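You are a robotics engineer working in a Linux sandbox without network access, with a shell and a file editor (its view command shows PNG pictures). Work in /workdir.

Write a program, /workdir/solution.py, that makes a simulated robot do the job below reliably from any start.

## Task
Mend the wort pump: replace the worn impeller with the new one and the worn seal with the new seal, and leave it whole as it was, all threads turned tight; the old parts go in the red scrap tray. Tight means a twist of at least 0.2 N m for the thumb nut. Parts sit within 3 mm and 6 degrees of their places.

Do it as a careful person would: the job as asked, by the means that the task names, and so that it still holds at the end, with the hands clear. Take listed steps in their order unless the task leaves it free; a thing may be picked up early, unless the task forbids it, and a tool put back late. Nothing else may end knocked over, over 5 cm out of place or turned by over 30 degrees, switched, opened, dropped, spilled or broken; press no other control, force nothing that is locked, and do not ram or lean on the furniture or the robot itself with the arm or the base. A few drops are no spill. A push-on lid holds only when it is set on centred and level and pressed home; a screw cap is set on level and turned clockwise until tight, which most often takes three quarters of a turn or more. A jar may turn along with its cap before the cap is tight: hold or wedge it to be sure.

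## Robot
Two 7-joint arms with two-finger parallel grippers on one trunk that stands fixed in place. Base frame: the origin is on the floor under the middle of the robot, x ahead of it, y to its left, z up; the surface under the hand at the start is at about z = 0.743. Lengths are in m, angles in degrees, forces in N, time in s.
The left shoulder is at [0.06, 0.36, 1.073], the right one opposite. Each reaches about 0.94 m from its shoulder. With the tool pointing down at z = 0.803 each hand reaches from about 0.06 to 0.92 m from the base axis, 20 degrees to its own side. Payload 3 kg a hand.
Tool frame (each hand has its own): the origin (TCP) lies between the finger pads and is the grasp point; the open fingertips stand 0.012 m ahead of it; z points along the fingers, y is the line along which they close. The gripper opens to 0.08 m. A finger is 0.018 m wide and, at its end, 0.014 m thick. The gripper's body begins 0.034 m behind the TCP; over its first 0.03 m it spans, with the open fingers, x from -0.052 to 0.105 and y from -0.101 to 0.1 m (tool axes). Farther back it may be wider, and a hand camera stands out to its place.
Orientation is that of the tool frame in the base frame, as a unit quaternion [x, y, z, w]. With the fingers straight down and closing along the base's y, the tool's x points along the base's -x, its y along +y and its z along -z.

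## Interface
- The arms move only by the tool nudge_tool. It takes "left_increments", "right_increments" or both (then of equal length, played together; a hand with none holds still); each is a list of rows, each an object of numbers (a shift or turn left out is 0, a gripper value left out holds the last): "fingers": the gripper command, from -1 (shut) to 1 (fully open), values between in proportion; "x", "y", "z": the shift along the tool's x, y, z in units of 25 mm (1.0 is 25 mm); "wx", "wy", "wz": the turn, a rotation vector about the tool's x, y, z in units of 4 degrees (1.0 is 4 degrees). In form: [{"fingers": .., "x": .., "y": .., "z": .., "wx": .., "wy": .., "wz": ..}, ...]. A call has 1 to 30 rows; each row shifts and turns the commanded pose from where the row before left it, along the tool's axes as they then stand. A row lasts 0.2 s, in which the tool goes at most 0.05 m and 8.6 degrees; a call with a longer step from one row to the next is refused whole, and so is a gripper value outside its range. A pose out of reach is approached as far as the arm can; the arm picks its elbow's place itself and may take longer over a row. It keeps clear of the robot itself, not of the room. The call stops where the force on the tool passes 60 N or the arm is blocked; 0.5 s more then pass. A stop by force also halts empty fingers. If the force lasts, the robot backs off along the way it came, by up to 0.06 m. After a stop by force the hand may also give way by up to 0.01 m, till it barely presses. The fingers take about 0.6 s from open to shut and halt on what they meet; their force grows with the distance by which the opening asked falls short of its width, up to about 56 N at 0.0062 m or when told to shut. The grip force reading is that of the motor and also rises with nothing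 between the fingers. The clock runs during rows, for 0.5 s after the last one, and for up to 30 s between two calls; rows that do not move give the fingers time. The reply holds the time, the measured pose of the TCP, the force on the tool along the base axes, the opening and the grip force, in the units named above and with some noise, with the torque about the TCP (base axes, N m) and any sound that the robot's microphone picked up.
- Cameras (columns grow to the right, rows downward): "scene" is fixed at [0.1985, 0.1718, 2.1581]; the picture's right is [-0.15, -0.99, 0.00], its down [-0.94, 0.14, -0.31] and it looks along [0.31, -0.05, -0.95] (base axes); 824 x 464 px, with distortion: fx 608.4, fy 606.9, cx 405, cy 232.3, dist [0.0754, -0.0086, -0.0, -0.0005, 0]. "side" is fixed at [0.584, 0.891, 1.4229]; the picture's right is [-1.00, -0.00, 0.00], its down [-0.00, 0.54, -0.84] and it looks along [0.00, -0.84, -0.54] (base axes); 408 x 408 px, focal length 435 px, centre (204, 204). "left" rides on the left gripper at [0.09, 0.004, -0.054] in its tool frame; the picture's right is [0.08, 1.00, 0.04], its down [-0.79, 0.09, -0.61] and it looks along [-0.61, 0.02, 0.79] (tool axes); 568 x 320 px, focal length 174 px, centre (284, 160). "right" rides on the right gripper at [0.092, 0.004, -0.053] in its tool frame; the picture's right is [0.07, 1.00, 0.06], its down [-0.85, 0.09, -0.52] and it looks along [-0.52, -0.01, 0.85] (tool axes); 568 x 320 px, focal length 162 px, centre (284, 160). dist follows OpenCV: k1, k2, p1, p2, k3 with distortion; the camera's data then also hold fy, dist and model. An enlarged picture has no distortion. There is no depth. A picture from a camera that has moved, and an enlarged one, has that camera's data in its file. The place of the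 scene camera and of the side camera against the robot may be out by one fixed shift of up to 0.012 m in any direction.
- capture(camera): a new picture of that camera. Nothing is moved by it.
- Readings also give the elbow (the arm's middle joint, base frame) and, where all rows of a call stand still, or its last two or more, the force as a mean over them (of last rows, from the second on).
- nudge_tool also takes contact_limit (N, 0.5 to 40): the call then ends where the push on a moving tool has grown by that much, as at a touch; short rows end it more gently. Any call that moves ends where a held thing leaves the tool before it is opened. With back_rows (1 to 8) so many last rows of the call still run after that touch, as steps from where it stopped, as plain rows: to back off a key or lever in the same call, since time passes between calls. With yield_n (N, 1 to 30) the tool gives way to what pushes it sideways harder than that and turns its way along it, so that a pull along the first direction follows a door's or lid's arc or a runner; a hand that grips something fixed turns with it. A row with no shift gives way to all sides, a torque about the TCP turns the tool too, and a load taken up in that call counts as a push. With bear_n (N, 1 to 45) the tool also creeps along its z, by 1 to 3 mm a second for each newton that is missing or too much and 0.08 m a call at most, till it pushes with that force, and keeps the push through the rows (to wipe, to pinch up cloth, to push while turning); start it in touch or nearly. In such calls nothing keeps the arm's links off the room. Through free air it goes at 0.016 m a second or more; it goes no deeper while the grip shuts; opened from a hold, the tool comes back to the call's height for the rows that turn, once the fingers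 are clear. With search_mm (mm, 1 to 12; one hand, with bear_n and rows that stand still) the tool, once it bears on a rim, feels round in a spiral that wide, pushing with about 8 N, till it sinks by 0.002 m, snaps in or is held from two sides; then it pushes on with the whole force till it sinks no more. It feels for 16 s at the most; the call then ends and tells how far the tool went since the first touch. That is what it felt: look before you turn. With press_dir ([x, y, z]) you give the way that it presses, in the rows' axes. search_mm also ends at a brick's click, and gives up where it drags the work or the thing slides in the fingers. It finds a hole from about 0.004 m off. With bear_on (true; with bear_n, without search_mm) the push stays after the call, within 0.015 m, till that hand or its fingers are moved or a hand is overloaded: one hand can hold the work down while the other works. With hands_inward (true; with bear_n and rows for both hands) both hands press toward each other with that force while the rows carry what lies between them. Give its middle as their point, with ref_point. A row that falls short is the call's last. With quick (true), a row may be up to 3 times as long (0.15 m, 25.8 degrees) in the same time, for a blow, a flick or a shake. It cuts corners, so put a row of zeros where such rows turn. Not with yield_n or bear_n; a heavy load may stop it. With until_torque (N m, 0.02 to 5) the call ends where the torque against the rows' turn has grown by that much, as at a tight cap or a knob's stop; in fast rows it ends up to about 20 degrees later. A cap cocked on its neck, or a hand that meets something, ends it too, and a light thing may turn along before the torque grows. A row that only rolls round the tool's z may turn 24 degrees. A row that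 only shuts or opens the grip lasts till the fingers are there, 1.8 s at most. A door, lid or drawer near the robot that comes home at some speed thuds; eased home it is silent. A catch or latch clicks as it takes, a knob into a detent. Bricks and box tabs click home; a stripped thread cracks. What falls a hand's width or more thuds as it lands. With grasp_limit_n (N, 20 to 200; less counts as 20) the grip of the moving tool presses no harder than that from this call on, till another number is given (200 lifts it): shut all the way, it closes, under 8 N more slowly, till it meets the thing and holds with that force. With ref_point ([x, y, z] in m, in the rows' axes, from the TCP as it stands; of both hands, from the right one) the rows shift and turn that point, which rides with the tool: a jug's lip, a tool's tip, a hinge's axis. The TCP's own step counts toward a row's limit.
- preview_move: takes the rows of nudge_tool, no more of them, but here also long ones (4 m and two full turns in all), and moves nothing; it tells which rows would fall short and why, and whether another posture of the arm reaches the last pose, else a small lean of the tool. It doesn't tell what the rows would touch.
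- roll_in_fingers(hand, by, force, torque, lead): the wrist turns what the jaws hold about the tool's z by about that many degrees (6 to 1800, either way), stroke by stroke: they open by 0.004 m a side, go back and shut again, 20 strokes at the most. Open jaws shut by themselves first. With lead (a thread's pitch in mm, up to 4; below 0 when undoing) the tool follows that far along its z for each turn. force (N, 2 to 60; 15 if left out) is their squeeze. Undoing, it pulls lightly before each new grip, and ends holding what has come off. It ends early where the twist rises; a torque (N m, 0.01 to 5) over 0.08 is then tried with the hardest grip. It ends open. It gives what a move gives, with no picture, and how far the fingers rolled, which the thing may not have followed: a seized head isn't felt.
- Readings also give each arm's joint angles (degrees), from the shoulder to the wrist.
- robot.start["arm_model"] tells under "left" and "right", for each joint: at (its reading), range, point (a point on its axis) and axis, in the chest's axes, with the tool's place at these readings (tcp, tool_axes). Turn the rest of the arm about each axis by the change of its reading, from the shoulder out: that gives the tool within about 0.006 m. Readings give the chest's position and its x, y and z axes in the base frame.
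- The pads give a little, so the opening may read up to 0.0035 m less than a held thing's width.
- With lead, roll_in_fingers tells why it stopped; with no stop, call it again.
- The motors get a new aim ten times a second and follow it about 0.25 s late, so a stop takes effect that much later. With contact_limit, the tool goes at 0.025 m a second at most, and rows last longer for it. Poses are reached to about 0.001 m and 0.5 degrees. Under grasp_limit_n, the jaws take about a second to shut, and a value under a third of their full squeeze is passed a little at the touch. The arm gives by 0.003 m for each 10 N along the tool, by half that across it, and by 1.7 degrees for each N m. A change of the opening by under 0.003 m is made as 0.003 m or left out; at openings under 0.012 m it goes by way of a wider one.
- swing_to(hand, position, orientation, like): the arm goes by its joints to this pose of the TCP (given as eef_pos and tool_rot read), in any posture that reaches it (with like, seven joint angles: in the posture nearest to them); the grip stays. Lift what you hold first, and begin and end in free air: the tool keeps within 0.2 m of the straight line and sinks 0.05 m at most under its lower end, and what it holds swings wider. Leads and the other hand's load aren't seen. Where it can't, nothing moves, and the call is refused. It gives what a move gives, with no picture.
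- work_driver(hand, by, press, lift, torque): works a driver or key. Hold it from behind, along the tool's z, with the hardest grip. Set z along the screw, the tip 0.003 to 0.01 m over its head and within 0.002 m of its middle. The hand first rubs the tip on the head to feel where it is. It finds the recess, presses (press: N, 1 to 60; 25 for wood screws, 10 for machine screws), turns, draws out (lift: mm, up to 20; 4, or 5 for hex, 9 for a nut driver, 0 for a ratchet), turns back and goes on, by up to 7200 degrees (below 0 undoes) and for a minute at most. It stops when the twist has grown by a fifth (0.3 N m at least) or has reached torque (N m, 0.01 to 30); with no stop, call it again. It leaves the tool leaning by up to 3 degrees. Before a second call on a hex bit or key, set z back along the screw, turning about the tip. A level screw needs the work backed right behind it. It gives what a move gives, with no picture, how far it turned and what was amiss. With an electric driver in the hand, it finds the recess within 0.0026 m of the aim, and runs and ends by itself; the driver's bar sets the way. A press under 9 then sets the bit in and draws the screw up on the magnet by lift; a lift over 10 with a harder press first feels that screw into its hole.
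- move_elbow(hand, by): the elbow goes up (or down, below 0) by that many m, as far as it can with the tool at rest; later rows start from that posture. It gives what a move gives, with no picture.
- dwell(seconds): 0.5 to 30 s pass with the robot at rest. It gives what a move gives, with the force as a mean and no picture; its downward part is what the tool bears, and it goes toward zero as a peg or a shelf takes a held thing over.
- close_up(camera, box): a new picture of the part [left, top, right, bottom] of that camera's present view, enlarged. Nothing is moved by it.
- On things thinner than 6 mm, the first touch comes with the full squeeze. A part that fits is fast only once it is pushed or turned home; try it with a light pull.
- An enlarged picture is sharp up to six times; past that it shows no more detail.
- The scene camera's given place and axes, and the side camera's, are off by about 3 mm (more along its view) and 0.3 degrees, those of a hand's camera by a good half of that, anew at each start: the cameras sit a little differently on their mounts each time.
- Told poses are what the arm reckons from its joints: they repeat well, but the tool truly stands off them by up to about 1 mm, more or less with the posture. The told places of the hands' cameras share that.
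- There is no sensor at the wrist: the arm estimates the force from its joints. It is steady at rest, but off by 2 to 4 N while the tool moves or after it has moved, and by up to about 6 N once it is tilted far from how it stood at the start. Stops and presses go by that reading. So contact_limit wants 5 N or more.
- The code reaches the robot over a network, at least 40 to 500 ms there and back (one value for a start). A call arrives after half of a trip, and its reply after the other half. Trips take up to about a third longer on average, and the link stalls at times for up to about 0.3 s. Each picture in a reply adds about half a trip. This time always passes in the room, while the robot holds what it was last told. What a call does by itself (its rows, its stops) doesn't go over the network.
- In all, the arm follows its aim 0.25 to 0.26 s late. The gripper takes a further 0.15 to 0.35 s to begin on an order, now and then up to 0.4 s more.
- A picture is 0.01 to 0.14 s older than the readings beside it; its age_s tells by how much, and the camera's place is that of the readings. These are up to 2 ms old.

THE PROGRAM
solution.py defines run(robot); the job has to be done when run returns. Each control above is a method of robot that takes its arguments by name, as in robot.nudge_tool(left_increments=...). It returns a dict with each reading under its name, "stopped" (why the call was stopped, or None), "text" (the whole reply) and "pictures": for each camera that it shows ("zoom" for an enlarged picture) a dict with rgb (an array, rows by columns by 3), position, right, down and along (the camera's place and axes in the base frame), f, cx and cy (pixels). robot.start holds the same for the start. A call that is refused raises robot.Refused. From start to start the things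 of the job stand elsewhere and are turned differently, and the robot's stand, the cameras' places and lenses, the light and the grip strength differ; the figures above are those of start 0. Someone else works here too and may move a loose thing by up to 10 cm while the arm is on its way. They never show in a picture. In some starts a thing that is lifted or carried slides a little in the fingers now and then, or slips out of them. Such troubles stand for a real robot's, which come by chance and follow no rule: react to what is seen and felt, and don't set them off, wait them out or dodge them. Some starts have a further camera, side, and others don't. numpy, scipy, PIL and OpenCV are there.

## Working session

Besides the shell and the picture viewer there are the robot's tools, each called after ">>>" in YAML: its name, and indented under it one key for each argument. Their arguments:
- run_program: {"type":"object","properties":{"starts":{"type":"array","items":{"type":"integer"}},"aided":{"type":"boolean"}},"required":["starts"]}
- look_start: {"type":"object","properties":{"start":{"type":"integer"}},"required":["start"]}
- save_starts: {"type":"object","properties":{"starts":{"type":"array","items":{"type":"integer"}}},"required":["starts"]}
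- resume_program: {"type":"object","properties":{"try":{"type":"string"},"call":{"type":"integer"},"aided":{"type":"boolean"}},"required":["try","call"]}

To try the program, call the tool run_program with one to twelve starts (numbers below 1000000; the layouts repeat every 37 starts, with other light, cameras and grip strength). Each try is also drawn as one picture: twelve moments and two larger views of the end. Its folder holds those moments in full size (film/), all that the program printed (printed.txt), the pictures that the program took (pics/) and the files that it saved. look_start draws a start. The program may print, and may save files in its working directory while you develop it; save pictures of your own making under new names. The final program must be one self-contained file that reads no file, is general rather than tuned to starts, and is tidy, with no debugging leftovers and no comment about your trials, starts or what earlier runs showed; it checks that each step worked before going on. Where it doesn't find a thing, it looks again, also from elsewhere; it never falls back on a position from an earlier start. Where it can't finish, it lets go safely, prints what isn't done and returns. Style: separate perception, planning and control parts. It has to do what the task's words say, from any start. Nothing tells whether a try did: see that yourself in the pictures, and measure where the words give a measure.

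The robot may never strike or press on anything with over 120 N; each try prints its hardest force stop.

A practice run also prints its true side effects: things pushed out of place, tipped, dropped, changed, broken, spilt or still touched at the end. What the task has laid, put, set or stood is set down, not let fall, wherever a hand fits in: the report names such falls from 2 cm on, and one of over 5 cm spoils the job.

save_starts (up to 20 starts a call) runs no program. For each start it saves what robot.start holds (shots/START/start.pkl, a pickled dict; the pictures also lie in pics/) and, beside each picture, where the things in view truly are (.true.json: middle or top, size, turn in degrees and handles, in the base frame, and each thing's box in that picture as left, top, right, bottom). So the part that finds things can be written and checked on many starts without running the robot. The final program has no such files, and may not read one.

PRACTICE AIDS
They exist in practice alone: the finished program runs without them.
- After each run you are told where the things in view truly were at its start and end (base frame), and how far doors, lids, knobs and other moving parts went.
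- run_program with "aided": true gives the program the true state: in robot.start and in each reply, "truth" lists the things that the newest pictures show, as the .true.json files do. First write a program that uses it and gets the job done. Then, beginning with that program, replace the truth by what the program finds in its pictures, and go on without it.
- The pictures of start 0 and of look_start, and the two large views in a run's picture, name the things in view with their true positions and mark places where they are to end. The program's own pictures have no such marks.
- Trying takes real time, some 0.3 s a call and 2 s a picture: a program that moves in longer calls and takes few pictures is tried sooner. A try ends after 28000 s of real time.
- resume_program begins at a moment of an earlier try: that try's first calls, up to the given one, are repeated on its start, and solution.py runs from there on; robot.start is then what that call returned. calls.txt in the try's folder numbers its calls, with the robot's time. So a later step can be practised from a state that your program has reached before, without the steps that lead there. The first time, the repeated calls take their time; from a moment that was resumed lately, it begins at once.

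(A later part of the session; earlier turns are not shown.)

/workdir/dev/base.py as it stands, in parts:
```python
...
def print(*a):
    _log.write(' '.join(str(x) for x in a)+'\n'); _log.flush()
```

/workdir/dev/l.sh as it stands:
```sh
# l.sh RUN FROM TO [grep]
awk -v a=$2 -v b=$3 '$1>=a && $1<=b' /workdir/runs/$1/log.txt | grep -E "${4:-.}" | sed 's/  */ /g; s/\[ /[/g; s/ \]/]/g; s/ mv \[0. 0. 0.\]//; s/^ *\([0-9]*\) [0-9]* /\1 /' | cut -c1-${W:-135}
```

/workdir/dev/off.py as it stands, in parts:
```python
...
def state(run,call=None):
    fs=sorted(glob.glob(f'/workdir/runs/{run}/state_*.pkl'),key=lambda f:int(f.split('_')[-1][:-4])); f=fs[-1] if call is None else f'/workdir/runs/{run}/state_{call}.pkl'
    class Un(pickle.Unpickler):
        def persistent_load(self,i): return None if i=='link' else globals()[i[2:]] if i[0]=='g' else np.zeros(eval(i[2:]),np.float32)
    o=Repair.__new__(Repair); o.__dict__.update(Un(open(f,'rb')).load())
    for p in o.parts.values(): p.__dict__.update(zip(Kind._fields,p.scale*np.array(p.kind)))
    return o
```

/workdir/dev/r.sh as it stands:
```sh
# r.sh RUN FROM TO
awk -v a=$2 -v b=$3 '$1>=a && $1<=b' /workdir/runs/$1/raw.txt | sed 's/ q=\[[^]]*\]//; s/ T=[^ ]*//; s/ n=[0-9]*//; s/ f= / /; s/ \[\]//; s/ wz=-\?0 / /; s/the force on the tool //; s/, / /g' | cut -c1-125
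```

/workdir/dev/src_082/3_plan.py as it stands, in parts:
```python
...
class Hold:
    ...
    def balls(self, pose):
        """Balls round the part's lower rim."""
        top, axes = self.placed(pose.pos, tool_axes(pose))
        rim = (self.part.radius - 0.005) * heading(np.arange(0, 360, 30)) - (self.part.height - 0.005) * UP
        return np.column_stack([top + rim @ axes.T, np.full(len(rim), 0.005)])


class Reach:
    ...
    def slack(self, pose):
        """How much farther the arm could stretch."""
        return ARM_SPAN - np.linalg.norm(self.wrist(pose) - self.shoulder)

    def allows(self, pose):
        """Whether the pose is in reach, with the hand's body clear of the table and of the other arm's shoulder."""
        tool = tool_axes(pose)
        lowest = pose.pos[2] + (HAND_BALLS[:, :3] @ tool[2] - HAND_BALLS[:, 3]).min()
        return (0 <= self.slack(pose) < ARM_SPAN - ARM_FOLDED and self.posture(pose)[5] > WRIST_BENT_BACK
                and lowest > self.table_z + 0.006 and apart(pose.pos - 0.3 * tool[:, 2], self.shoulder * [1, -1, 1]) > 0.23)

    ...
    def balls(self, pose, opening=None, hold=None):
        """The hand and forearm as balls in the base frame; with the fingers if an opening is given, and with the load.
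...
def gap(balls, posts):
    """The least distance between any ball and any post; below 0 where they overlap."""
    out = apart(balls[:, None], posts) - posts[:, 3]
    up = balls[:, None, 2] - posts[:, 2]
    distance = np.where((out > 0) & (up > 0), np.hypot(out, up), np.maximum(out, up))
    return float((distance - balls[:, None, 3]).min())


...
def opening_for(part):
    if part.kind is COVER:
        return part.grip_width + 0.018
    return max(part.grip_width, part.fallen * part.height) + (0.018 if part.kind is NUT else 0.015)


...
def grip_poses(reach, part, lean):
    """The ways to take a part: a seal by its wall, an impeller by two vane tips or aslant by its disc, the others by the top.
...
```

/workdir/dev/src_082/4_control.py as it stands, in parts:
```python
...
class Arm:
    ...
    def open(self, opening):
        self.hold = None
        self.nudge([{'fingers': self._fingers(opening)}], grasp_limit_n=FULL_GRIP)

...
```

>>> run_program:
  starts: [62,70,74,75,76,77,78,79,80,81,82,83]
  aided: true

```text
start 62: the program ran to its end; ended at 2878 s after 1325 calls; force stops 0; side effects: none; picture: runs/082_start62/film.png
truly, at the start (base frame, m): new impeller middle [0.87, 0.382, 0.773], turned 23.0 degrees; new seal middle [0.806, 0.486, 0.769], turned -13.0 degrees; pump cover middle [0.714, 0.26, 0.933], turned -82.0 degrees; thumb nut middle [0.766, 0.251, 0.931], turned -98.0 degrees; thumb nut middle [0.706, 0.321, 0.931], turned -145.0 degrees; thumb nut middle [0.667, 0.237, 0.929], turned -140.0 degrees; scrap tray top [0.703, -0.149, 0.754], turned -68.0 degrees
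truly, at the end (base frame, m): new impeller middle [0.933, 0.44, 0.773], turned -123.0 degrees; new seal middle [0.806, 0.486, 0.769], turned -13.0 degrees; pump cover middle [0.425, 0.224, 0.785], turned -82.0 degrees; thumb nut middle [0.53, 0.364, 0.772], turned 163.0 degrees; thumb nut middle [0.664, 0.065, 0.772], turned 95.0 degrees; thumb nut middle [0.56, 0.125, 0.772], turned -33.0 degrees; worn impeller middle [0.659, -0.158, 0.777], turned -67.0 degrees; worn seal middle [0.739, -0.122, 0.756], turned -93.0 degrees; scrap tray top [0.703, -0.149, 0.754], turned -68.0 degrees
Setback: the new impeller slipped out of the fingers.
Setback: the new impeller could not be gripped.
Setback: the new impeller was not found.
Not done: fit the new impeller, fit the new seal, see that the impeller is still home, put the cover on, put nut 1 on, put nut 2 on, put nut 3 on, tighten the nuts, draw the hands back.

start 70: the program ran to its end; ended at 1719 s after 1050 calls; force stops 0; side effects: none; picture: runs/082_start70/film.png
truly, at the start (base frame, m): new impeller middle [0.589, 0.115, 0.758], turned -103.0 degrees; new seal middle [0.617, 0.283, 0.754], turned -157.0 degrees; pump cover middle [0.692, 0.076, 0.912], turned -78.0 degrees; thumb nut middle [0.742, 0.069, 0.908], turned -78.0 degrees; thumb nut middle [0.68, 0.133, 0.909], turned -166.0 degrees; thumb nut middle [0.648, 0.05, 0.909], turned -74.0 degrees; worn seal middle [0.69, 0.081, 0.876], turned -78.0 degrees; scrap tray top [0.712, -0.213, 0.741], turned -29.0 degrees; seal rest middle [0.619, 0.285, 0.744], turned -60.0 degrees
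truly, at the end (base frame, m): new impeller middle [0.69, 0.081, 0.875], turned -134.0 degrees; new seal middle [0.69, 0.081, 0.876], turned -174.0 degrees; pump cover middle [0.691, 0.075, 0.912], turned -78.0 degrees; thumb nut middle [0.742, 0.069, 0.908], turned 103.0 degrees; thumb nut middle [0.68, 0.133, 0.908], turned 151.0 degrees; thumb nut middle [0.648, 0.05, 0.908], turned -119.0 degrees; worn impeller middle [0.732, -0.172, 0.763], turned -84.0 degrees; worn seal middle [0.698, -0.256, 0.743], turned -142.0 degrees; scrap tray top [0.712, -0.213, 0.741], turned -29.0 degrees
Setback: the new impeller slipped out of the fingers.
Setback: the new impeller slipped out of the fingers.
Setback: the nut 1 slipped out of the fingers.
The pump is mended.

start 74: the program ran to its end; ended at 1383 s after 824 calls; force stops 0; side effects: none; picture: runs/082_start74/film.png
truly, at the start (base frame, m): new impeller middle [0.571, 0.304, 0.766], turned 157.0 degrees; new seal middle [0.792, 0.355, 0.761], turned -165.0 degrees; pump cover middle [0.68, 0.163, 0.924], turned -89.0 degrees; thumb nut middle [0.729, 0.147, 0.92], turned 138.0 degrees; thumb nut middle [0.679, 0.223, 0.92], turned -109.0 degrees; thumb nut middle [0.632, 0.145, 0.92], turned 109.0 degrees; worn impeller middle [0.68, 0.169, 0.885], turned -89.0 degrees; scrap tray top [0.69, -0.105, 0.748], turned -105.0 degrees
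truly, at the end (base frame, m): new impeller middle [0.68, 0.169, 0.886], turned 141.0 degrees; new seal middle [0.68, 0.169, 0.886], turned 179.0 degrees; pump cover middle [0.68, 0.163, 0.924], turned -89.0 degrees; thumb nut middle [0.729, 0.147, 0.919], turned 136.0 degrees; thumb nut middle [0.679, 0.223, 0.919], turned -122.0 degrees; thumb nut middle [0.632, 0.145, 0.919], turned 85.0 degrees; worn impeller middle [0.651, -0.092, 0.77], turned -89.0 degrees; worn seal middle [0.729, -0.114, 0.75], turned -25.0 degrees; scrap tray top [0.691, -0.104, 0.748], turned -105.0 degrees
The pump is mended.

start 75: the program ran to its end; ended at 1376 s after 822 calls; force stops 0; side effects: none; picture: runs/082_start75/film.png
truly, at the start (base frame, m): new impeller middle [0.561, 0.274, 0.758], turned -103.0 degrees; new seal middle [0.65, 0.441, 0.758], turned 137.0 degrees; pump cover middle [0.638, 0.159, 0.898], turned -92.0 degrees; thumb nut middle [0.681, 0.143, 0.894], turned -92.0 degrees; thumb nut middle [0.64, 0.212, 0.894], turned -92.0 degrees; thumb nut middle [0.594, 0.146, 0.894], turned -92.0 degrees; worn seal middle [0.638, 0.164, 0.865], turned -92.0 degrees; scrap tray top [0.618, -0.066, 0.742], turned -91.0 degrees; red scrap tray middle [0.618, -0.066, 0.754], turned -91.0 degrees; leaflet middle [0.898, 0.101, 0.875], turned -84.0 degrees
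truly, at the end (base frame, m): new impeller middle [0.638, 0.164, 0.864], turned -94.0 degrees; new seal middle [0.638, 0.164, 0.865], turned 104.0 degrees; pump cover middle [0.638, 0.158, 0.898], turned -92.0 degrees; thumb nut middle [0.681, 0.143, 0.894], turned -109.0 degrees; thumb nut middle [0.64, 0.212, 0.894], turned -120.0 degrees; thumb nut middle [0.594, 0.146, 0.894], turned -115.0 degrees; worn impeller middle [0.571, -0.069, 0.762], turned -89.0 degrees; worn seal middle [0.664, -0.059, 0.745], turned 130.0 degrees; scrap tray top [0.618, -0.066, 0.742], turned -91.0 degrees
The pump is mended.

start 76: the program ran to its end; ended at 1599 s after 879 calls; force stops 0; side effects: none; picture: runs/082_start76/film.png
truly, at the start (base frame, m): new impeller middle [0.586, 0.45, 0.759], turned -157.0 degrees; new seal middle [0.72, 0.415, 0.757], turned -4.0 degrees; pump cover middle [0.673, 0.241, 0.899], turned -84.0 degrees; thumb nut middle [0.718, 0.23, 0.895], turned -84.0 degrees; thumb nut middle [0.668, 0.294, 0.895], turned -84.0 degrees; thumb nut middle [0.632, 0.222, 0.895], turned -84.0 degrees; worn seal middle [0.673, 0.246, 0.866], turned -84.0 degrees; scrap tray top [0.787, -0.171, 0.743], turned -66.0 degrees
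truly, at the end (base frame, m): new impeller middle [0.673, 0.246, 0.865], turned -150.0 degrees; new seal middle [0.673, 0.246, 0.866], turned 35.0 degrees; pump cover middle [0.673, 0.241, 0.899], turned -84.0 degrees; thumb nut middle [0.718, 0.23, 0.895], turned -2.0 degrees; thumb nut middle [0.668, 0.294, 0.895], turned 53.0 degrees; thumb nut middle [0.632, 0.222, 0.895], turned 83.0 degrees; worn impeller middle [0.823, -0.155, 0.763], turned -144.0 degrees; worn seal middle [0.75, -0.187, 0.746], turned -88.0 degrees; scrap tray top [0.788, -0.171, 0.743], turned -66.0 degrees
Setback: something is in the way of the worn impeller.
The pump is mended.

start 77: the program ran to its end; ended at 1424 s after 832 calls; force stops 0; side effects: none; picture: runs/082_start77/film.png
truly, at the start (base frame, m): new impeller middle [0.599, 0.396, 0.756], turned 146.0 degrees; new seal middle [0.712, 0.476, 0.752], turned -1.0 degrees; pump cover middle [0.619, 0.257, 0.91], turned -87.0 degrees; thumb nut middle [0.668, 0.244, 0.905], turned -87.0 degrees; thumb nut middle [0.616, 0.316, 0.905], turned -87.0 degrees; thumb nut middle [0.573, 0.238, 0.906], turned -106.0 degrees; worn impeller middle [0.619, 0.263, 0.872], turned -87.0 degrees; worn seal middle [0.619, 0.263, 0.873], turned -87.0 degrees; scrap tray top [0.665, -0.026, 0.738], turned -98.0 degrees; red scrap tray middle [0.665, -0.026, 0.749], turned -98.0 degrees
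truly, at the end (base frame, m): new impeller middle [0.619, 0.263, 0.872], turned -33.0 degrees; new seal middle [0.619, 0.263, 0.873], turned -22.0 degrees; pump cover middle [0.619, 0.257, 0.91], turned -86.0 degrees; thumb nut middle [0.668, 0.244, 0.905], turned 86.0 degrees; thumb nut middle [0.616, 0.316, 0.905], turned -93.0 degrees; thumb nut middle [0.573, 0.238, 0.905], turned 11.0 degrees; worn impeller middle [0.709, -0.033, 0.76], turned -86.0 degrees; worn seal middle [0.621, -0.021, 0.74], turned 81.0 degrees; scrap tray top [0.665, -0.026, 0.738], turned -98.0 degrees
Setback: the nut 2 slipped out of the fingers.
Setback: the new impeller slipped out of the fingers.
The pump is mended.

start 78: the program ran to its end; ended at 2196 s after 1060 calls; force stops 0; side effects: none; picture: runs/082_start78/film.png
truly, at the start (base frame, m): new impeller middle [0.696, 0.104, 0.753], turned -17.0 degrees; new seal middle [0.833, 0.164, 0.749], turned 18.0 degrees; pump cover middle [0.767, -0.008, 0.9], turned -100.0 degrees; thumb nut middle [0.809, -0.031, 0.896], turned -100.0 degrees; thumb nut middle [0.777, 0.047, 0.895], turned -100.0 degrees; thumb nut middle [0.72, -0.016, 0.896], turned -100.0 degrees; scrap tray top [0.638, -0.239, 0.736], turned -108.0 degrees; red scrap tray middle [0.638, -0.239, 0.747], turned -108.0 degrees
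truly, at the end (base frame, m): new impeller middle [0.768, -0.003, 0.864], turned 18.0 degrees; new seal middle [0.768, -0.003, 0.865], turned 4.0 degrees; pump cover middle [0.767, -0.008, 0.9], turned -100.0 degrees; thumb nut middle [0.809, -0.031, 0.896], turned -88.0 degrees; thumb nut middle [0.777, 0.047, 0.896], turned 149.0 degrees; thumb nut middle [0.72, -0.016, 0.896], turned 136.0 degrees; worn impeller middle [0.682, -0.254, 0.757], turned -140.0 degrees; worn seal middle [0.594, -0.233, 0.738], turned -135.0 degrees; scrap tray top [0.638, -0.239, 0.736], turned -108.0 degrees
Setback: the new impeller slipped out of the fingers.
Setback: the new impeller does not go home.
Setback: the new impeller does not go home.
Setback: the nut 2 slipped out of the fingers.
The pump is mended.

start 79: the program ran to its end; ended at 1381 s after 824 calls; force stops 0; side effects: none; picture: runs/082_start79/film.png
truly, at the start (base frame, m): new impeller middle [0.617, 0.228, 0.764], turned -118.0 degrees; new seal middle [0.778, 0.384, 0.762], turned 174.0 degrees; pump cover middle [0.738, 0.169, 0.908], turned -81.0 degrees; thumb nut middle [0.785, 0.161, 0.904], turned -81.0 degrees; thumb nut middle [0.729, 0.223, 0.904], turned -81.0 degrees; thumb nut middle [0.697, 0.147, 0.905], turned 171.0 degrees; scrap tray top [0.738, -0.207, 0.747], turned -70.0 degrees
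truly, at the end (base frame, m): new impeller middle [0.737, 0.174, 0.873], turned 161.0 degrees; new seal middle [0.737, 0.174, 0.874], turned 119.0 degrees; pump cover middle [0.738, 0.168, 0.908], turned -81.0 degrees; thumb nut middle [0.785, 0.161, 0.904], turned -72.0 degrees; thumb nut middle [0.729, 0.223, 0.904], turned -64.0 degrees; thumb nut middle [0.697, 0.147, 0.904], turned 39.0 degrees; worn impeller middle [0.693, -0.224, 0.768], turned -125.0 degrees; worn seal middle [0.781, -0.192, 0.75], turned -79.0 degrees; scrap tray top [0.738, -0.207, 0.747], turned -70.0 degrees
The pump is mended.

start 80: the program ran to its end; ended at 1713 s after 862 calls; force stops 0; side effects: none; picture: runs/082_start80/film.png
truly, at the start (base frame, m): new impeller middle [0.558, 0.401, 0.766], turned 172.0 degrees; new seal middle [0.776, 0.47, 0.763], turned 144.0 degrees; pump cover middle [0.692, 0.23, 0.917], turned -84.0 degrees; thumb nut middle [0.74, 0.219, 0.912], turned -84.0 degrees; thumb nut middle [0.687, 0.287, 0.914], turned -33.0 degrees; thumb nut middle [0.647, 0.21, 0.912], turned 120.0 degrees; worn impeller middle [0.692, 0.236, 0.88], turned -84.0 degrees; scrap tray top [0.723, -0.129, 0.748], turned -98.0 degrees
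truly, at the end (base frame, m): new impeller middle [0.692, 0.236, 0.88], turned 154.0 degrees; new seal middle [0.692, 0.236, 0.881], turned 125.0 degrees; pump cover middle [0.693, 0.23, 0.917], turned -84.0 degrees; thumb nut middle [0.74, 0.219, 0.912], turned 53.0 degrees; thumb nut middle [0.687, 0.287, 0.912], turned -101.0 degrees; thumb nut middle [0.647, 0.21, 0.912], turned -112.0 degrees; worn impeller middle [0.677, -0.119, 0.77], turned -99.0 degrees; worn seal middle [0.769, -0.125, 0.751], turned -104.0 degrees; scrap tray top [0.724, -0.129, 0.748], turned -98.0 degrees
The pump is mended.

start 81: the program ran to its end; ended at 1481 s after 822 calls; force stops 0; side effects: none; picture: runs/082_start81/film.png
truly, at the start (base frame, m): new impeller middle [0.692, 0.468, 0.769], turned -141.0 degrees; new seal middle [0.807, 0.518, 0.765], turned -174.0 degrees; pump cover middle [0.672, 0.318, 0.924], turned -75.0 degrees; thumb nut middle [0.723, 0.314, 0.92], turned -75.0 degrees; thumb nut middle [0.657, 0.375, 0.921], turned 12.0 degrees; thumb nut middle [0.63, 0.29, 0.92], turned -75.0 degrees; scrap tray top [0.661, 0.004, 0.75], turned -27.0 degrees
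truly, at the end (base frame, m): new impeller middle [0.671, 0.324, 0.886], turned -79.0 degrees; new seal middle [0.671, 0.324, 0.887], turned 166.0 degrees; pump cover middle [0.673, 0.318, 0.924], turned -76.0 degrees; thumb nut middle [0.723, 0.314, 0.92], turned -73.0 degrees; thumb nut middle [0.657, 0.375, 0.92], turned -80.0 degrees; thumb nut middle [0.63, 0.29, 0.92], turned 118.0 degrees; worn impeller middle [0.68, 0.042, 0.773], turned -120.0 degrees; worn seal middle [0.649, -0.039, 0.753], turned -57.0 degrees; scrap tray top [0.661, 0.004, 0.75], turned -27.0 degrees
The pump is mended.

start 82: the program ran to its end; ended at 1538 s after 881 calls; force stops 0; side effects: none; picture: runs/082_start82/film.png
truly, at the start (base frame, m): new impeller middle [0.73, 0.115, 0.756], turned 72.0 degrees; new seal middle [0.702, 0.464, 0.754], turned 45.0 degrees; pump cover middle [0.701, 0.257, 0.898], turned -77.0 degrees; thumb nut middle [0.747, 0.252, 0.894], turned -77.0 degrees; thumb nut middle [0.688, 0.31, 0.895], turned 10.0 degrees; thumb nut middle [0.661, 0.233, 0.894], turned -77.0 degrees; scrap tray top [0.814, -0.061, 0.74], turned -74.0 degrees; seal rest middle [0.699, 0.46, 0.744], turned -44.0 degrees
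truly, at the end (base frame, m): new impeller middle [0.699, 0.262, 0.864], turned 156.0 degrees; new seal middle [0.699, 0.263, 0.865], turned 30.0 degrees; pump cover middle [0.701, 0.257, 0.898], turned -77.0 degrees; thumb nut middle [0.747, 0.252, 0.894], turned 1.0 degrees; thumb nut middle [0.688, 0.31, 0.894], turned -80.0 degrees; thumb nut middle [0.661, 0.233, 0.894], turned 135.0 degrees; worn impeller middle [0.84, -0.055, 0.761], turned -167.0 degrees; worn seal middle [0.766, -0.067, 0.743], turned -117.0 degrees; scrap tray top [0.813, -0.062, 0.74], turned -73.0 degrees
Setback: the new impeller slipped out of the fingers.
Setback: the nut 2 slipped out of the fingers.
The pump is mended.

start 83: the program ran to its end; ended at 1367 s after 787 calls; force stops 0; side effects: none; picture: runs/082_start83/film.png
truly, at the start (base frame, m): new impeller middle [0.586, 0.344, 0.765], turned 58.0 degrees; new seal middle [0.657, 0.455, 0.762], turned -16.0 degrees; pump cover middle [0.717, 0.198, 0.911], turned -81.0 degrees; thumb nut middle [0.764, 0.19, 0.908], turned 119.0 degrees; thumb nut middle [0.708, 0.252, 0.908], turned -68.0 degrees; thumb nut middle [0.675, 0.175, 0.907], turned -131.0 degrees; scrap tray top [0.699, -0.106, 0.748], turned -86.0 degrees; red scrap tray middle [0.699, -0.106, 0.759], turned -86.0 degrees; seal rest middle [0.654, 0.454, 0.752], turned -106.0 degrees
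truly, at the end (base frame, m): new impeller middle [0.716, 0.203, 0.875], turned 97.0 degrees; new seal middle [0.717, 0.203, 0.876], turned -47.0 degrees; pump cover middle [0.718, 0.198, 0.911], turned -81.0 degrees; thumb nut middle [0.764, 0.19, 0.907], turned -167.0 degrees; thumb nut middle [0.708, 0.252, 0.907], turned -74.0 degrees; thumb nut middle [0.675, 0.175, 0.907], turned -133.0 degrees; worn impeller middle [0.653, -0.11, 0.769], turned -80.0 degrees; worn seal middle [0.749, -0.095, 0.75], turned -6.0 degrees; scrap tray top [0.699, -0.106, 0.748], turned -86.0 degrees
The pump is mended.
```

```bash
cd /workdir; n=$(grep "===== fit the new imp" runs/082_start62/log.txt | head -1 | awk '{print $1}'); sh dev/l.sh 082_start62 $n 700 | head -30; n=$(grep "===== fit the new imp" runs/082_start78/log.txt | head -1 | awk '{print $1}'); sh dev/l.sh 082_start78 $n $((n+150)) "enter|SLID|TROUBLE|gauge|press" | head -40
```

```text
296 accept True worn seal [0.738 -0.121 0.757] tilt 0/0 ERR [-0.8 1. 0.7] mv [-1.4 0.8 0.] confirm 0.99
296 ===== fit the new impeller
300 accept True new impeller [0.869 0.382 0.773] tilt 0/0 ERR [-1.1 -0.1 0.] dy -0.2 mv [1.4 1.5 0.] confirm 0.84
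304 gauge l y-44 l12 w47.4 new impeller [0.869 0.382 0.773] tilt 0/0 ERR [-0.8 0.2 0.] dy -0.2 sup 0.79
304 grasp True l y-44 l12 w47.4 new impeller [0.869 0.382 0.773] tilt 0/0 ERR [-0.8 0.2 0.] dy -0.2 
305 !MOVED new impeller [0.87 0.382 0.773] -> [0.933 0.44 0.773] 23.0 -123.0 180
305 TROUBLE the new impeller slipped out of the fingers
313 accept True new impeller [0.931 0.439 0.773] tilt 180/180 ERR [-2.4 -1. 0.] dy -4.0 mv [61.5 57.4 -122.3] search 0.93
313 ===== fit the new impeller
315 accept True new impeller [0.931 0.439 0.773] tilt 180/180 ERR [-2.3 -1. 0.] dy 8.0 mv [0.1 -0. 0.] search 0.86
317 accept True new impeller [0.931 0.439 0.773] tilt 180/180 ERR [-2.3 -1. 0.] dy -4.0 search 0.75
330 accept True new impeller [0.931 0.439 0.773] tilt 180/180 ERR [-2.3 -1. 0.] dy 24.0 mv [0. -0. 0.] search 0.65
344 accept False new impeller [0.931 0.439 0.773] tilt 180/180 ERR [-2.3 -1. 0.] dy 24.0 search 0.00
353 accept True new impeller [0.932 0.442 0.766] tilt 63/180 ERR [-0.7 2.2 -6.6] dy -14.3 mv [11.8 21.1 26.7] search 0.66
369 accept False new impeller [0.932 0.442 0.766] tilt 63/180 ERR [-0.7 2.2 -6.6] dy -14.3 search 0.00
378 accept True new impeller [0.93 0.444 0.771] tilt 75/180 ERR [-2.7 3.8 -2.4] dy 14.2 mv [-15. 5.8 0.] search 0.68
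392 accept False new impeller [0.93 0.444 0.771] tilt 75/180 ERR [-2.7 3.8 -2.4] dy 14.2 search 0.00
401 accept False new impeller [0.93 0.444 0.771] tilt 75/180 ERR [-2.7 3.8 -2.4] dy 14.2 search 0.00
424 accept True new impeller [1.071 0.291 0.773] tilt 80/180 ERR [138.1 -149.3 -0.1] dy 3.0 mv [147.4 -197.6 -0.] search 0.71
439 accept False new impeller [1.071 0.291 0.773] tilt 80/180 ERR [138.1 -149.3 -0.1] dy 3.0 search 0.00
450 accept False new impeller [1.071 0.291 0.773] tilt 80/180 ERR [138.1 -149.3 -0.1] dy 3.0 search 0.00
456 accept True new impeller [0.994 0.105 0.774] tilt 83/180 ERR [60.7 -335.3 1.] dy -23.6 mv [-73.5 -185.2 0.] search 0.76
469 accept True new impeller [1.039 0.11 0.774] tilt 83/180 ERR [106. -329.6 1.1] dy -29.2 mv [54.9 42.1 0.] search 0.69
482 accept False new impeller [1.039 0.11 0.774] tilt 83/180 ERR [106. -329.6 1.1] dy -29.2 search 0.00
491 accept False new impeller [1.039 0.11 0.774] tilt 83/180 ERR [106. -329.6 1.1] dy -29.2 search 0.00
512 accept True new impeller [1.034 0.133 0.771] tilt 76/180 ERR [100.9 -307.2 -1.8] dy -11.3 mv [-0.2 10.4 0.] search 0.71
526 accept False new impeller [1.034 0.133 0.771] tilt 76/180 ERR [100.9 -307.2 -1.8] dy -11.3 search 0.00
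535 accept False new impeller [1.034 0.133 0.771] tilt 76/180 ERR [100.9 -307.2 -1.8] dy -11.3 search 0.00
556 accept False new impeller [1.034 0.133 0.771] tilt 76/180 ERR [100.9 -307.2 -1.8] dy -11.3 search 0.00
642 accept True new impeller [0.743 0.242 0.776] tilt 75/180 ERR [-190.1 -197.5 3.] dy -10.0 mv [-320.9 85.9 5.3] search 0.70
386 gauge r y-24 l0 w43.2 new impeller [0.695 0.104 0.753] tilt 0/0 ERR [0.3 -0.1 0.4] dy 0.2 sup 0.66
388 TROUBLE the new impeller slipped out of the fingers
404 gauge r y-28 l12 w43.4 new impeller [0.704 0.091 0.753] tilt 0/0 ERR [-0.1 -0.1 0.4] dy -0.2 sup 0.31
407 gauge r y-28 l12 w43.4 new impeller [0.47 -0.011 0.812] tilt 0/0 ERR [-0.7 0.3 0.3] dy -0.3 sup 0.80
421 gauge r y62 l0 w43.2 new impeller [0.471 -0.01 0.753] tilt 0/0 ERR [0.4 -0.5 0.4] dy -0.2 sup 0.63
424 gauge r y70 l0 w42.7 new impeller [0.769 -0.003 0.936] tilt 0/0 ERR [0.6 0. 0.7] dy 0.6 mv [0.6 -0.2 0.7] sup 0.62
428 !SLID new impeller [-0.6 0.6 22.7] [-0.6 0.4 22.7] tilt 0 4
428 enter r y65 l3 w42.5 new impeller [0.768 -0.004 0.903] tilt 4/4 ERR [0.8 -0.6 1.1] dy -4.0 
432 !SLID new impeller [-0.6 0.4 22.7] [-1.9 0.2 22.5] tilt 4 7
434 TROUBLE the new impeller does not go home
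435 !SLID new impeller [-1.9 0.2 22.5] [-4.2 -0.6 28.7] tilt 7 9
437 gauge r y66 l0 w42.2 new impeller [0.467 -0.007 0.804] tilt 6/7 ERR [-0.6 0.8 -0.4] dy 1.4 mv [0.2 1.7 -6.5] sup 0.57
438 !SLID new impeller [-4.2 -0.6 28.7] [-4.3 -0.6 27.8] tilt 9 4
450 gauge r y75 l0 w43.2 new impeller [0.47 -0.011 0.753] tilt 0/0 ERR [-0.1 0. 0.4] dy -0.1 sup 0.64
453 gauge r y70 l0 w42.7 new impeller [0.769 -0.003 0.933] tilt 0/0 ERR [0.6 0.1 0.1] dy -4.1 sup 0.60
457 !SLID new impeller [0.3 -0.2 22.6] [-0.6 0.7 22.5] tilt 0 5
457 enter r y70 l0 w42.5 new impeller [0.767 -0.005 0.902] tilt 2/5 ERR [0.4 -1. 0.3] dy -7.5 
465 !SLID new impeller [-0.6 0.7 22.5] [-0.3 0.5 22.5] tilt 5 2
465 TROUBLE the new impeller does not go home
468 gauge r y70 l0 w42.5 new impeller [0.471 -0.008 0.813] tilt 2/2 ERR [0.1 0.5 0.3] dy 0.0 mv [0.2 0. 0.1] sup 0.70
481 gauge r y77 l0 w43.2 new impeller [0.471 -0.01 0.753] tilt 0/0 ERR [0.6 0.3 0.4] dy 0.0 sup 0.61
484 gauge r y70 l0 w43.2 new impeller [0.768 -0.003 0.933] tilt 0/0 ERR [1. 0.4 0.4] dy 0.2 sup 0.60
488 !SLID new impeller [0.5 0.4 22.1] [0.1 0.6 22.] tilt 0 4
488 enter r y70 l0 w43.2 new impeller [0.768 -0.003 0.902] tilt 3/4 ERR [0.6 -0.3 0.3] dy -0.6 
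496 !SLID new impeller [0.1 0.6 22.] [0.8 0.3 21.9] tilt 4 1
508 press_home True z 0.6 
518 gauge l y-60 l0 w4.3 new seal [0.83 0.164 0.75] tilt 0/0 ERR [-0.8 0.4 -0.2] mv [-1.5 -0.3 -0.9] sup 0.96
520 !SLID new seal [-0.1 26. 10.9] [-0.2 26.2 12.4] tilt 0 4
522 gauge l y-60 l0 w4.1 new seal [0.425 -0.206 0.792] tilt 4/4 ERR [-0.3 -0.8 -1.1] mv [1.2 -0.2 -2.1] sup 0.94
523 !SLID new seal [-0.2 26.2 12.4] [-0.3 26.6 12.3] tilt 4 1
```

```bash
cd /workdir && sh dev/r.sh 082_start78 423 435; sh dev/r.sh 082_start78 454 466; sh dev/r.sh 082_start78 485 502; sh dev/r.sh 082_start62 302 306; for r in runs/082_*; do n=$(grep -E "enter.*impeller" $r/log.txt | tail -1 | awk '{print $1}'); [ -n "$n" ] && echo $r $(sh dev/r.sh $(basename $r) $((n-2)) $((n-2)) | cut -d' ' -f2,5-7) $(sh dev/r.sh $(basename $r) $((n+2)) $((n+2)) | cut -d' ' -f4-9) $(sh dev/r.sh $(basename $r) $((n+5)) $((n+5))| cut -d' ' -f4-9); done
```

```text
423 r dz=10.1 wz=-8 p=[0.7678 -0.0032 0.9573] F=[0.2 -1.2 -0.9] w=0.0427 
425 r dz=10.7 wz=4 p=[0.7678 -0.0033 0.947] F=[1.3 -0.1 -1.6] w=0.0427 
426 r dz=53.6 [7] p=[0.7677 -0.0032 0.9279] F=[0.6 -1.5 -0.1] w=0.0427 ): changed by as much as was asked; the
427 r dz=3.0 p=[0.7677 -0.0033 0.9279] F=[-0.6 -2.2 4.7] w=0.0427 
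428 r dz=0.0 [30 5 [0.002245321912782341 0.0038668322166705675 0.9999900030190886]] p=[0.7656 -0.0043 0.9246] F=[12.2 7.5 5.2
429 r dz=9.0 p=[0.7668 -0.0061 0.9245] F=[7.9 1.7 18.8] w=0.0425 
430 r dz=8.9 p=[0.7664 -0.0064 0.9235] F=[8.0 3.0 29.4] w=0.0425 
431 r dz=8.9 p=[0.766 -0.0069 0.9211] F=[6.9 2.3 38.4] w=0.0425 
432 r dz=8.9 p=[0.7655 -0.0071 0.9193] F=[7.2 1.6 49.9] w=0.0425 
433 r dz=3.0 p=[0.7654 -0.007 0.9192] F=[9.6 2.8 52.1] w=0.0425 
434 r dz=-33.3 p=[0.7666 -0.0066 0.9192] F=[6.7 -0.2 7.0] w=0.0425 
435 r dz=-60.0 p=[0.7646 -0.0074 0.9716] F=[0.4 -0.8 -1.2] w=0.0422 
454 r dz=9.7 p=[0.7683 -0.003 0.9461] F=[0.8 -0.6 -0.7] w=0.0427 
455 r dz=53.4 [7] p=[0.7684 -0.0028 0.9279] F=[1.1 -1.5 -0.6] w=0.0427 ): changed by as much as was asked; the
456 r dz=3.0 p=[0.7684 -0.0028 0.9279] F=[-0.3 -2.4 4.3] w=0.0427 
457 r dz=0.0 [30 5 [0.0018055540281550467 -0.006060503055745231 0.9999800049387801]] p=[0.7667 -0.0052 0.9245] F=[0.1 -0.3 1.
458 r dz=9.0 p=[0.768 -0.0047 0.9246] F=[-3.4 -4.3 13.1] w=0.0425 
459 r dz=9.0 p=[0.7678 -0.0044 0.924] F=[-2.7 -4.0 24.3] w=0.0425 
460 r dz=9.0 p=[0.7674 -0.0046 0.9218] F=[-3.1 -2.6 33.8] w=0.0425 
461 r dz=9.0 p=[0.7672 -0.0043 0.9152] F=[-2.0 -3.3 36.1] w=0.0425 
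462 r dz=7.3 p=[0.7675 -0.0039 0.9114] F=[-5.1 -3.1 41.8] w=0.0425 
463 r dz=3.8 p=[0.7674 -0.0038 0.9112] F=[-4.4 -2.0 46.4] w=0.0425 
464 r dz=3.0 p=[0.7673 -0.0038 0.911] F=[-2.7 -1.4 48.1] w=0.0425 
465 r dz=-36.6 p=[0.7684 -0.0034 0.9105] F=[-2.1 -3.7 -1.5] w=0.0425 
466 r dz=-60.0 p=[0.7685 -0.0025 0.9725] F=[0.1 -1.1 -1.2] w=0.0425 
485 r dz=9.7 p=[0.7691 -0.0023 0.9463] F=[0.8 -1.0 -1.6] w=0.0432 
486 r dz=53.5 [7] p=[0.7691 -0.0022 0.9274] F=[0.6 -1.6 0.2] w=0.0432 ): changed by as much as was asked; the
487 r dz=3.0 p=[0.769 -0.0022 0.9274] F=[-0.5 -2.3 4.7] w=0.0432 
488 r dz=0.0 [30 5 [0.002305685456068386 -0.0032703906555692215 0.999991994147722]] p=[0.7666 -0.0033 0.924] F=[1.2 -0.1 0.5]
489 r dz=9.0 p=[0.7683 -0.0034 0.924] F=[-0.5 -0.8 11.5] w=0.0432 
490 r dz=9.0 p=[0.7681 -0.0036 0.9238] F=[-1.3 -1.1 24.0] w=0.0432 
491 r dz=9.0 p=[0.7677 -0.0036 0.9218] F=[-0.6 -2.1 32.2] w=0.0432 
492 r dz=9.0 p=[0.7673 -0.0036 0.9152] F=[0.5 -1.2 35.3] w=0.0432 
493 r dz=6.8 p=[0.7677 -0.0035 0.9083] F=[-0.6 -1.9 35.6] w=0.0432 
494 r dz=6.9 p=[0.7677 -0.0031 0.9022] F=[1.5 0.2 35.8] w=0.0432 
495 r dz=6.1 p=[0.768 -0.0029 0.8967] F=[0.2 -0.5 37.0] w=0.0432 
496 r dz=5.5 p=[0.7681 -0.0027 0.8899] F=[1.1 1.2 35.9] w=0.0432 
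497 r dz=4.1 p=[0.7681 -0.0025 0.8858] F=[-0.1 0.5 36.5] w=0.0432 
498 r dz=3.0 p=[0.7681 -0.0025 0.8858] F=[-1.1 0.0 40.7] w=0.0432 
499 r dz=-30.2 p=[0.7687 -0.0022 0.8858] F=[-0.7 -1.8 -0.5] w=0.0432 
500 r dz=0.0 p=[0.7687 -0.0022 0.8858] F=[0.1 -1.4 -1.9] w=0.0432 
501 r dz=0.0 f=0.445 [200] p=[0.7688 -0.0021 0.8872] F=[1.5 -1.4 1.2] w=0.0581 
502 r dz=-60.0 p=[0.7687 -0.0024 0.9472] F=[1.0 -0.8 0.5] w=0.0581 
302 l dz=34.2 [7] p=[0.8688 0.3825 0.7919] F=[-2.0 -0.2 1.7] w=0.0618 
303 l dz=0.0 f=-1.0 [200] p=[0.8688 0.3825 0.7917] F=[-1.9 -0.4 1.5] w=0.0474 
305 l dz=-107.2 p=[0.8687 0.382 0.8679] F=[-1.6 -1.5 -2.4] w=0.0375  the held thing left the tool; the commanded pose is now 
306 l dz=0.0 p=[0.8688 0.3821 0.8679] F=[-1.7 -1.9 -2.1] w=0.0 
runs/082_start70 l p=[0.6908 0.0806 0.941] p=[0.6901 0.0788 0.9359] F=[4.6 -3.8 30.9] p=[0.69 0.0799 0.914] F=[3.3 -2.7 38.6]
runs/082_start74 l p=[0.6804 0.1696 0.9529] p=[0.6807 0.1685 0.9474] F=[1.8 0.6 33.8] p=[0.6802 0.1694 0.9269] F=[-6.3 4.7 45.5]
runs/082_start75 l 0.165 0.9447] F=[-0.8 p=[0.6384 0.1642 0.8857] F=[-0.1 -1.5 2.0] p=[0.6379 0.1647 0.9452] F=[-1.0 1.4 -0.3]
runs/082_start76 l p=[0.6729 0.2457 0.9241] p=[0.6725 0.246 0.8855] F=[0.7 0.3 10.8] f=0.395 [200] p=[0.6725 0.246 0.8855] F=[1.4
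runs/082_start77 p=[0.6189 0.2641 0.9199] F=[-1.4 -1.9 7.8] p=[0.6189 0.2641 0.8955] F=[-0.4 -2.3 10.9]
runs/082_start78 r p=[0.7691 -0.0022 0.9274] p=[0.7681 -0.0036 0.9238] F=[-1.3 -1.1 24.0] p=[0.7677 -0.0035 0.9083] F=[-0.6 -1.9 35.6]
runs/082_start79 p=[0.7366 0.1747 0.9141] F=[5.0 2.0 6.6] p=[0.7372 0.1746 0.8949] F=[2.4 1.9 8.3]
runs/082_start80 p=[0.6908 0.2359 0.9334] F=[1.2 -0.4 12.7] p=[0.6916 0.2359 0.9063] F=[-2.7 0.9 14.5]
runs/082_start81 p=[0.6698 0.324 0.9346] F=[0.3 -1.0 5.1] p=[0.6704 0.3238 0.9103] F=[-0.3 1.5 6.2]
runs/082_start82 p=[0.6988 0.2622 0.9192] F=[2.7 1.4 20.9] p=[0.699 0.2623 0.894] F=[2.6 -0.5 23.5]
runs/082_start83 p=[0.7162 0.203 0.921] F=[1.1 -0.7 7.3] p=[0.7169 0.2032 0.8974] F=[-0.8 -0.6 8.9]
```

```bash
cd /workdir && cat dev/off.py | head -60; cat > dev/t_c.py <<'EOF'
exec(open('/workdir/dev/off.py').read())
s=state('082_start62',313); h=s['hands']; b=h.bench; p=s['parts']['new impeller']; r=h.arms['left'].reach
posts=b.posts(p)
for lean in (20,23,26,29,32,42,-22,-26,-29,-32,-42,-52):
    ps=[q for q in grip_poses(r,p,lean)]
    al=[q for q in ps if r.allows(q)]
    best=max(al,key=lambda q:gap(r.balls(q,opening_for(p)),posts)) if al else None
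    if best:
        B=r.balls(best,opening_for(p)); gs=[gap(x[None],posts) for x in B]; i=int(np.argmin(gs)); j=int(np.argmin([gap(B[i][None],x[None]) for x in posts]))
    print(lean,len(al),round(max(r.slack(q) for q in ps),4),best and (best.yaw,round(gs[i],4),i,len(B),B[i].round(3),posts[j].round(3)))
EOF
python3 dev/t_c.py
```

```text
import glob,pickle,sys,os,time,json
import numpy as np, cv2
np.set_printoptions(suppress=True,precision=4,linewidth=200)
exec(''.join(open(f).read() for f in sorted(glob.glob('/workdir/src/*.py'))))
def load(f):
    d=pickle.load(open(f,'rb')); v=View.__new__(View); v.__dict__.update(d['view']); v.rgb=cv2.imdecode(v.rgb,1).astype(np.float32); d['view']=v; d['file']=f
    return v,d
def files(tag,runs='*'): return sorted(glob.glob(f'/workdir/runs/{runs}/v[0-9][0-9][0-9]_{tag}.pkl'))
def true_top(t): return np.array([*t['centre'][:2], t['foot_top_z'][1]])
def true_pump(T):
    nuts=np.array([t['centre'] for t in T['thumb nut']]); cv=T['pump cover'][0]
    table=T['new impeller'][0]['foot_top_z'][0]; k=(cv['foot_top_z'][1]-table)/COVER_Z
    if len(nuts)==3: foot=at((nuts-STUD_CIRCLE*k*heading(cv['yaw']+STUD_ANGLES).mean(0)).mean(0),table)
    else: foot=at(cv['centre']-0.006*k*heading(cv['yaw']),table)
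    return Pump(foot,k,cv['yaw'])
def run_pump(f): return true_pump(pickle.load(open(sorted(glob.glob(os.path.dirname(f)+'/v*_scene.pkl'))[0],'rb'))['truth'])
def name(f): return f.split('/')[-2].replace('_start','s')+'/'+f.split('/')[-1][1:4]
def sheet(ims,cols,w,labels=None,out='/workdir/view/a.png'):
    o=[]
    for i,im in enumerate(ims):
        im=np.clip(im,0,255).astype(np.uint8)
        if im.ndim==2: im=np.dstack([im]*3)
        im=cv2.resize(im[:,:,::-1],(w,int(im.shape[0]*w/im.shape[1])),interpolation=cv2.INTER_AREA if w<im.shape[1] else cv2.INTER_CUBIC)
        if labels: cv2.putText(im,str(labels[i]),(3,12),0,0.4,(0,255,255),1)
        o.append(im)
    rows=[]
    for i in range(0,len(o),cols):
        r=o[i:i+cols]; h=max(x.shape[0] for x in r)
        rows.append(np.hstack([np.pad(x,((0,h-x.shape[0]),(0,0),(0,0))) for x in r]+[np.zeros((h,w,3),np.uint8)]*(cols-len(r))))
    cv2.imwrite(out,np.vstack(rows))
def ortho(v,c,half,step):
    g=np.arange(-half,half+step/2,step); P=c+np.stack(np.meshgrid(g,g,[0.],indexing='ij'),-1)[:,:,0]
    u=v.pixels(P).astype(np.float32); return cv2.remap(v.rgb,u[...,0],u[...,1],cv2.INTER_LINEAR)
def dots(im,v,P,col=(0,255,0)):
    for u in v.pixels(np.reshape(P,(-1,3))): 
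        if 0<=u[0]<im.shape[1]-.5 and 0<=u[1]<im.shape[0]-.5: cv2.circle(im,(int(round(u[0])),int(round(u[1]))),1,col,-1)
    return im
def crop(v,P,size=400,gamma=0.7):
    u=v.pixels(P); m=(u.min(0)+u.max(0))/2; h=min(np.ptp(u,axis=0).max()*0.62,300); s=size/(2*h)
    im=cv2.warpAffine(255*(v.rgb/255)**gamma,np.array([[s,0,size/2-s*m[0]],[0,s,size/2-s*m[1]]]),(size,size),flags=cv2.INTER_CUBIC)
    for q,ok in zip((u-m)*s+size/2,v.shows(P)): cv2.circle(im,(int(round(q[0])),int(round(q[1]))),1,(0,255,0) if ok else (255,0,0),-1)
    return im
import functools
@functools.lru_cache(None)
def picmap(run):
    cs=[int(l.split()[0]) for l in open(run+'/calls.txt') if 'capture' in l or 'close_up' in l]
    fs=sorted([f for f in glob.glob(run+'/pics/*.png') if '/000_' not in f.split('pics')[1]],key=lambda f:int(os.path.basename(f).split('_')[0]))
    return dict(zip(cs[::-1],fs[::-1]))
def unplain(x,run):
    if isinstance(x,tuple) and len(x)==2 and isinstance(x[0],str) and x[0].startswith('@'):
        c=globals()[x[0][1:]]
        if c is View:
            v=View.__new__(View); v.__dict__.update(x[1]); n=v.call
            fs=[f'{run}/pics/000_{v.cam}.png'] if n==0 else [picmap(run)[n]]
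            v.file=fs[0]; v.rgb=cv2.imread(fs[0])[:,:,::-1].astype(np.float32); return v
        if issubclass(c,tuple):
            return min((NUT,COVER,IMPELLER,SEAL),key=lambda k:abs(k.radius-x[1][0])) if c is Kind else c(*[unplain(v,run) for v in x[1]])
        o=c.__new__(c); o.__dict__.update(unplain(x[1],run))
        if c is Part: o.__dict__.update(zip(Kind._fields,o.scale*np.array(o.kind)))
        return oTraceback (most recent call last):
  File "/workdir/dev/t_c.py", line 2, in <module>
    s=state('082_start62',313); h=s['hands']; b=h.bench; p=s['parts']['new impeller']; r=h.arms['left'].reach
                                  ~^^^^^^^^^
TypeError: 'Repair' object is not subscriptable
```

```bash
cd /workdir && sed -i "s/s\['hands'\]/s.hands/; s/s\['parts'\]/s.parts/" dev/t_c.py && python3 dev/t_c.py
```

```text
20 0 -0.0151 None
23 0 -0.0079 None
26 0 -0.0014 None
29 3 0.0044 (np.float64(-15.0), -0.0029, 69, 78, array([0.706, 0.36 , 0.965, 0.06 ]), array([0.705, 0.321, 0.92 , 0.003]))
32 4 0.0095 (np.float64(-15.0), -0.0044, 69, 78, array([0.701, 0.36 , 0.962, 0.06 ]), array([0.705, 0.321, 0.92 , 0.003]))
42 0 0.0209 None
-22 0 -0.0102 None
-26 0 -0.0014 None
-29 2 0.0044 (np.float64(-180.0), -0.0247, 69, 78, array([0.699, 0.343, 0.95 , 0.06 ]), array([0.705, 0.321, 0.92 , 0.003]))
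-32 3 0.0095 (np.float64(-180.0), -0.0282, 69, 78, array([0.693, 0.342, 0.944, 0.06 ]), array([0.705, 0.321, 0.92 , 0.003]))
-42 4 0.0209 (np.float64(-180.0), -0.043, 68, 78, array([0.734, 0.345, 0.897, 0.06 ]), array([0.713, 0.267, 0.888, 0.067]))
-52 4 0.0237 (np.float64(-165.0), -0.0484, 68, 78, array([0.71 , 0.345, 0.829, 0.06 ]), array([0.713, 0.267, 0.888, 0.067]))
```

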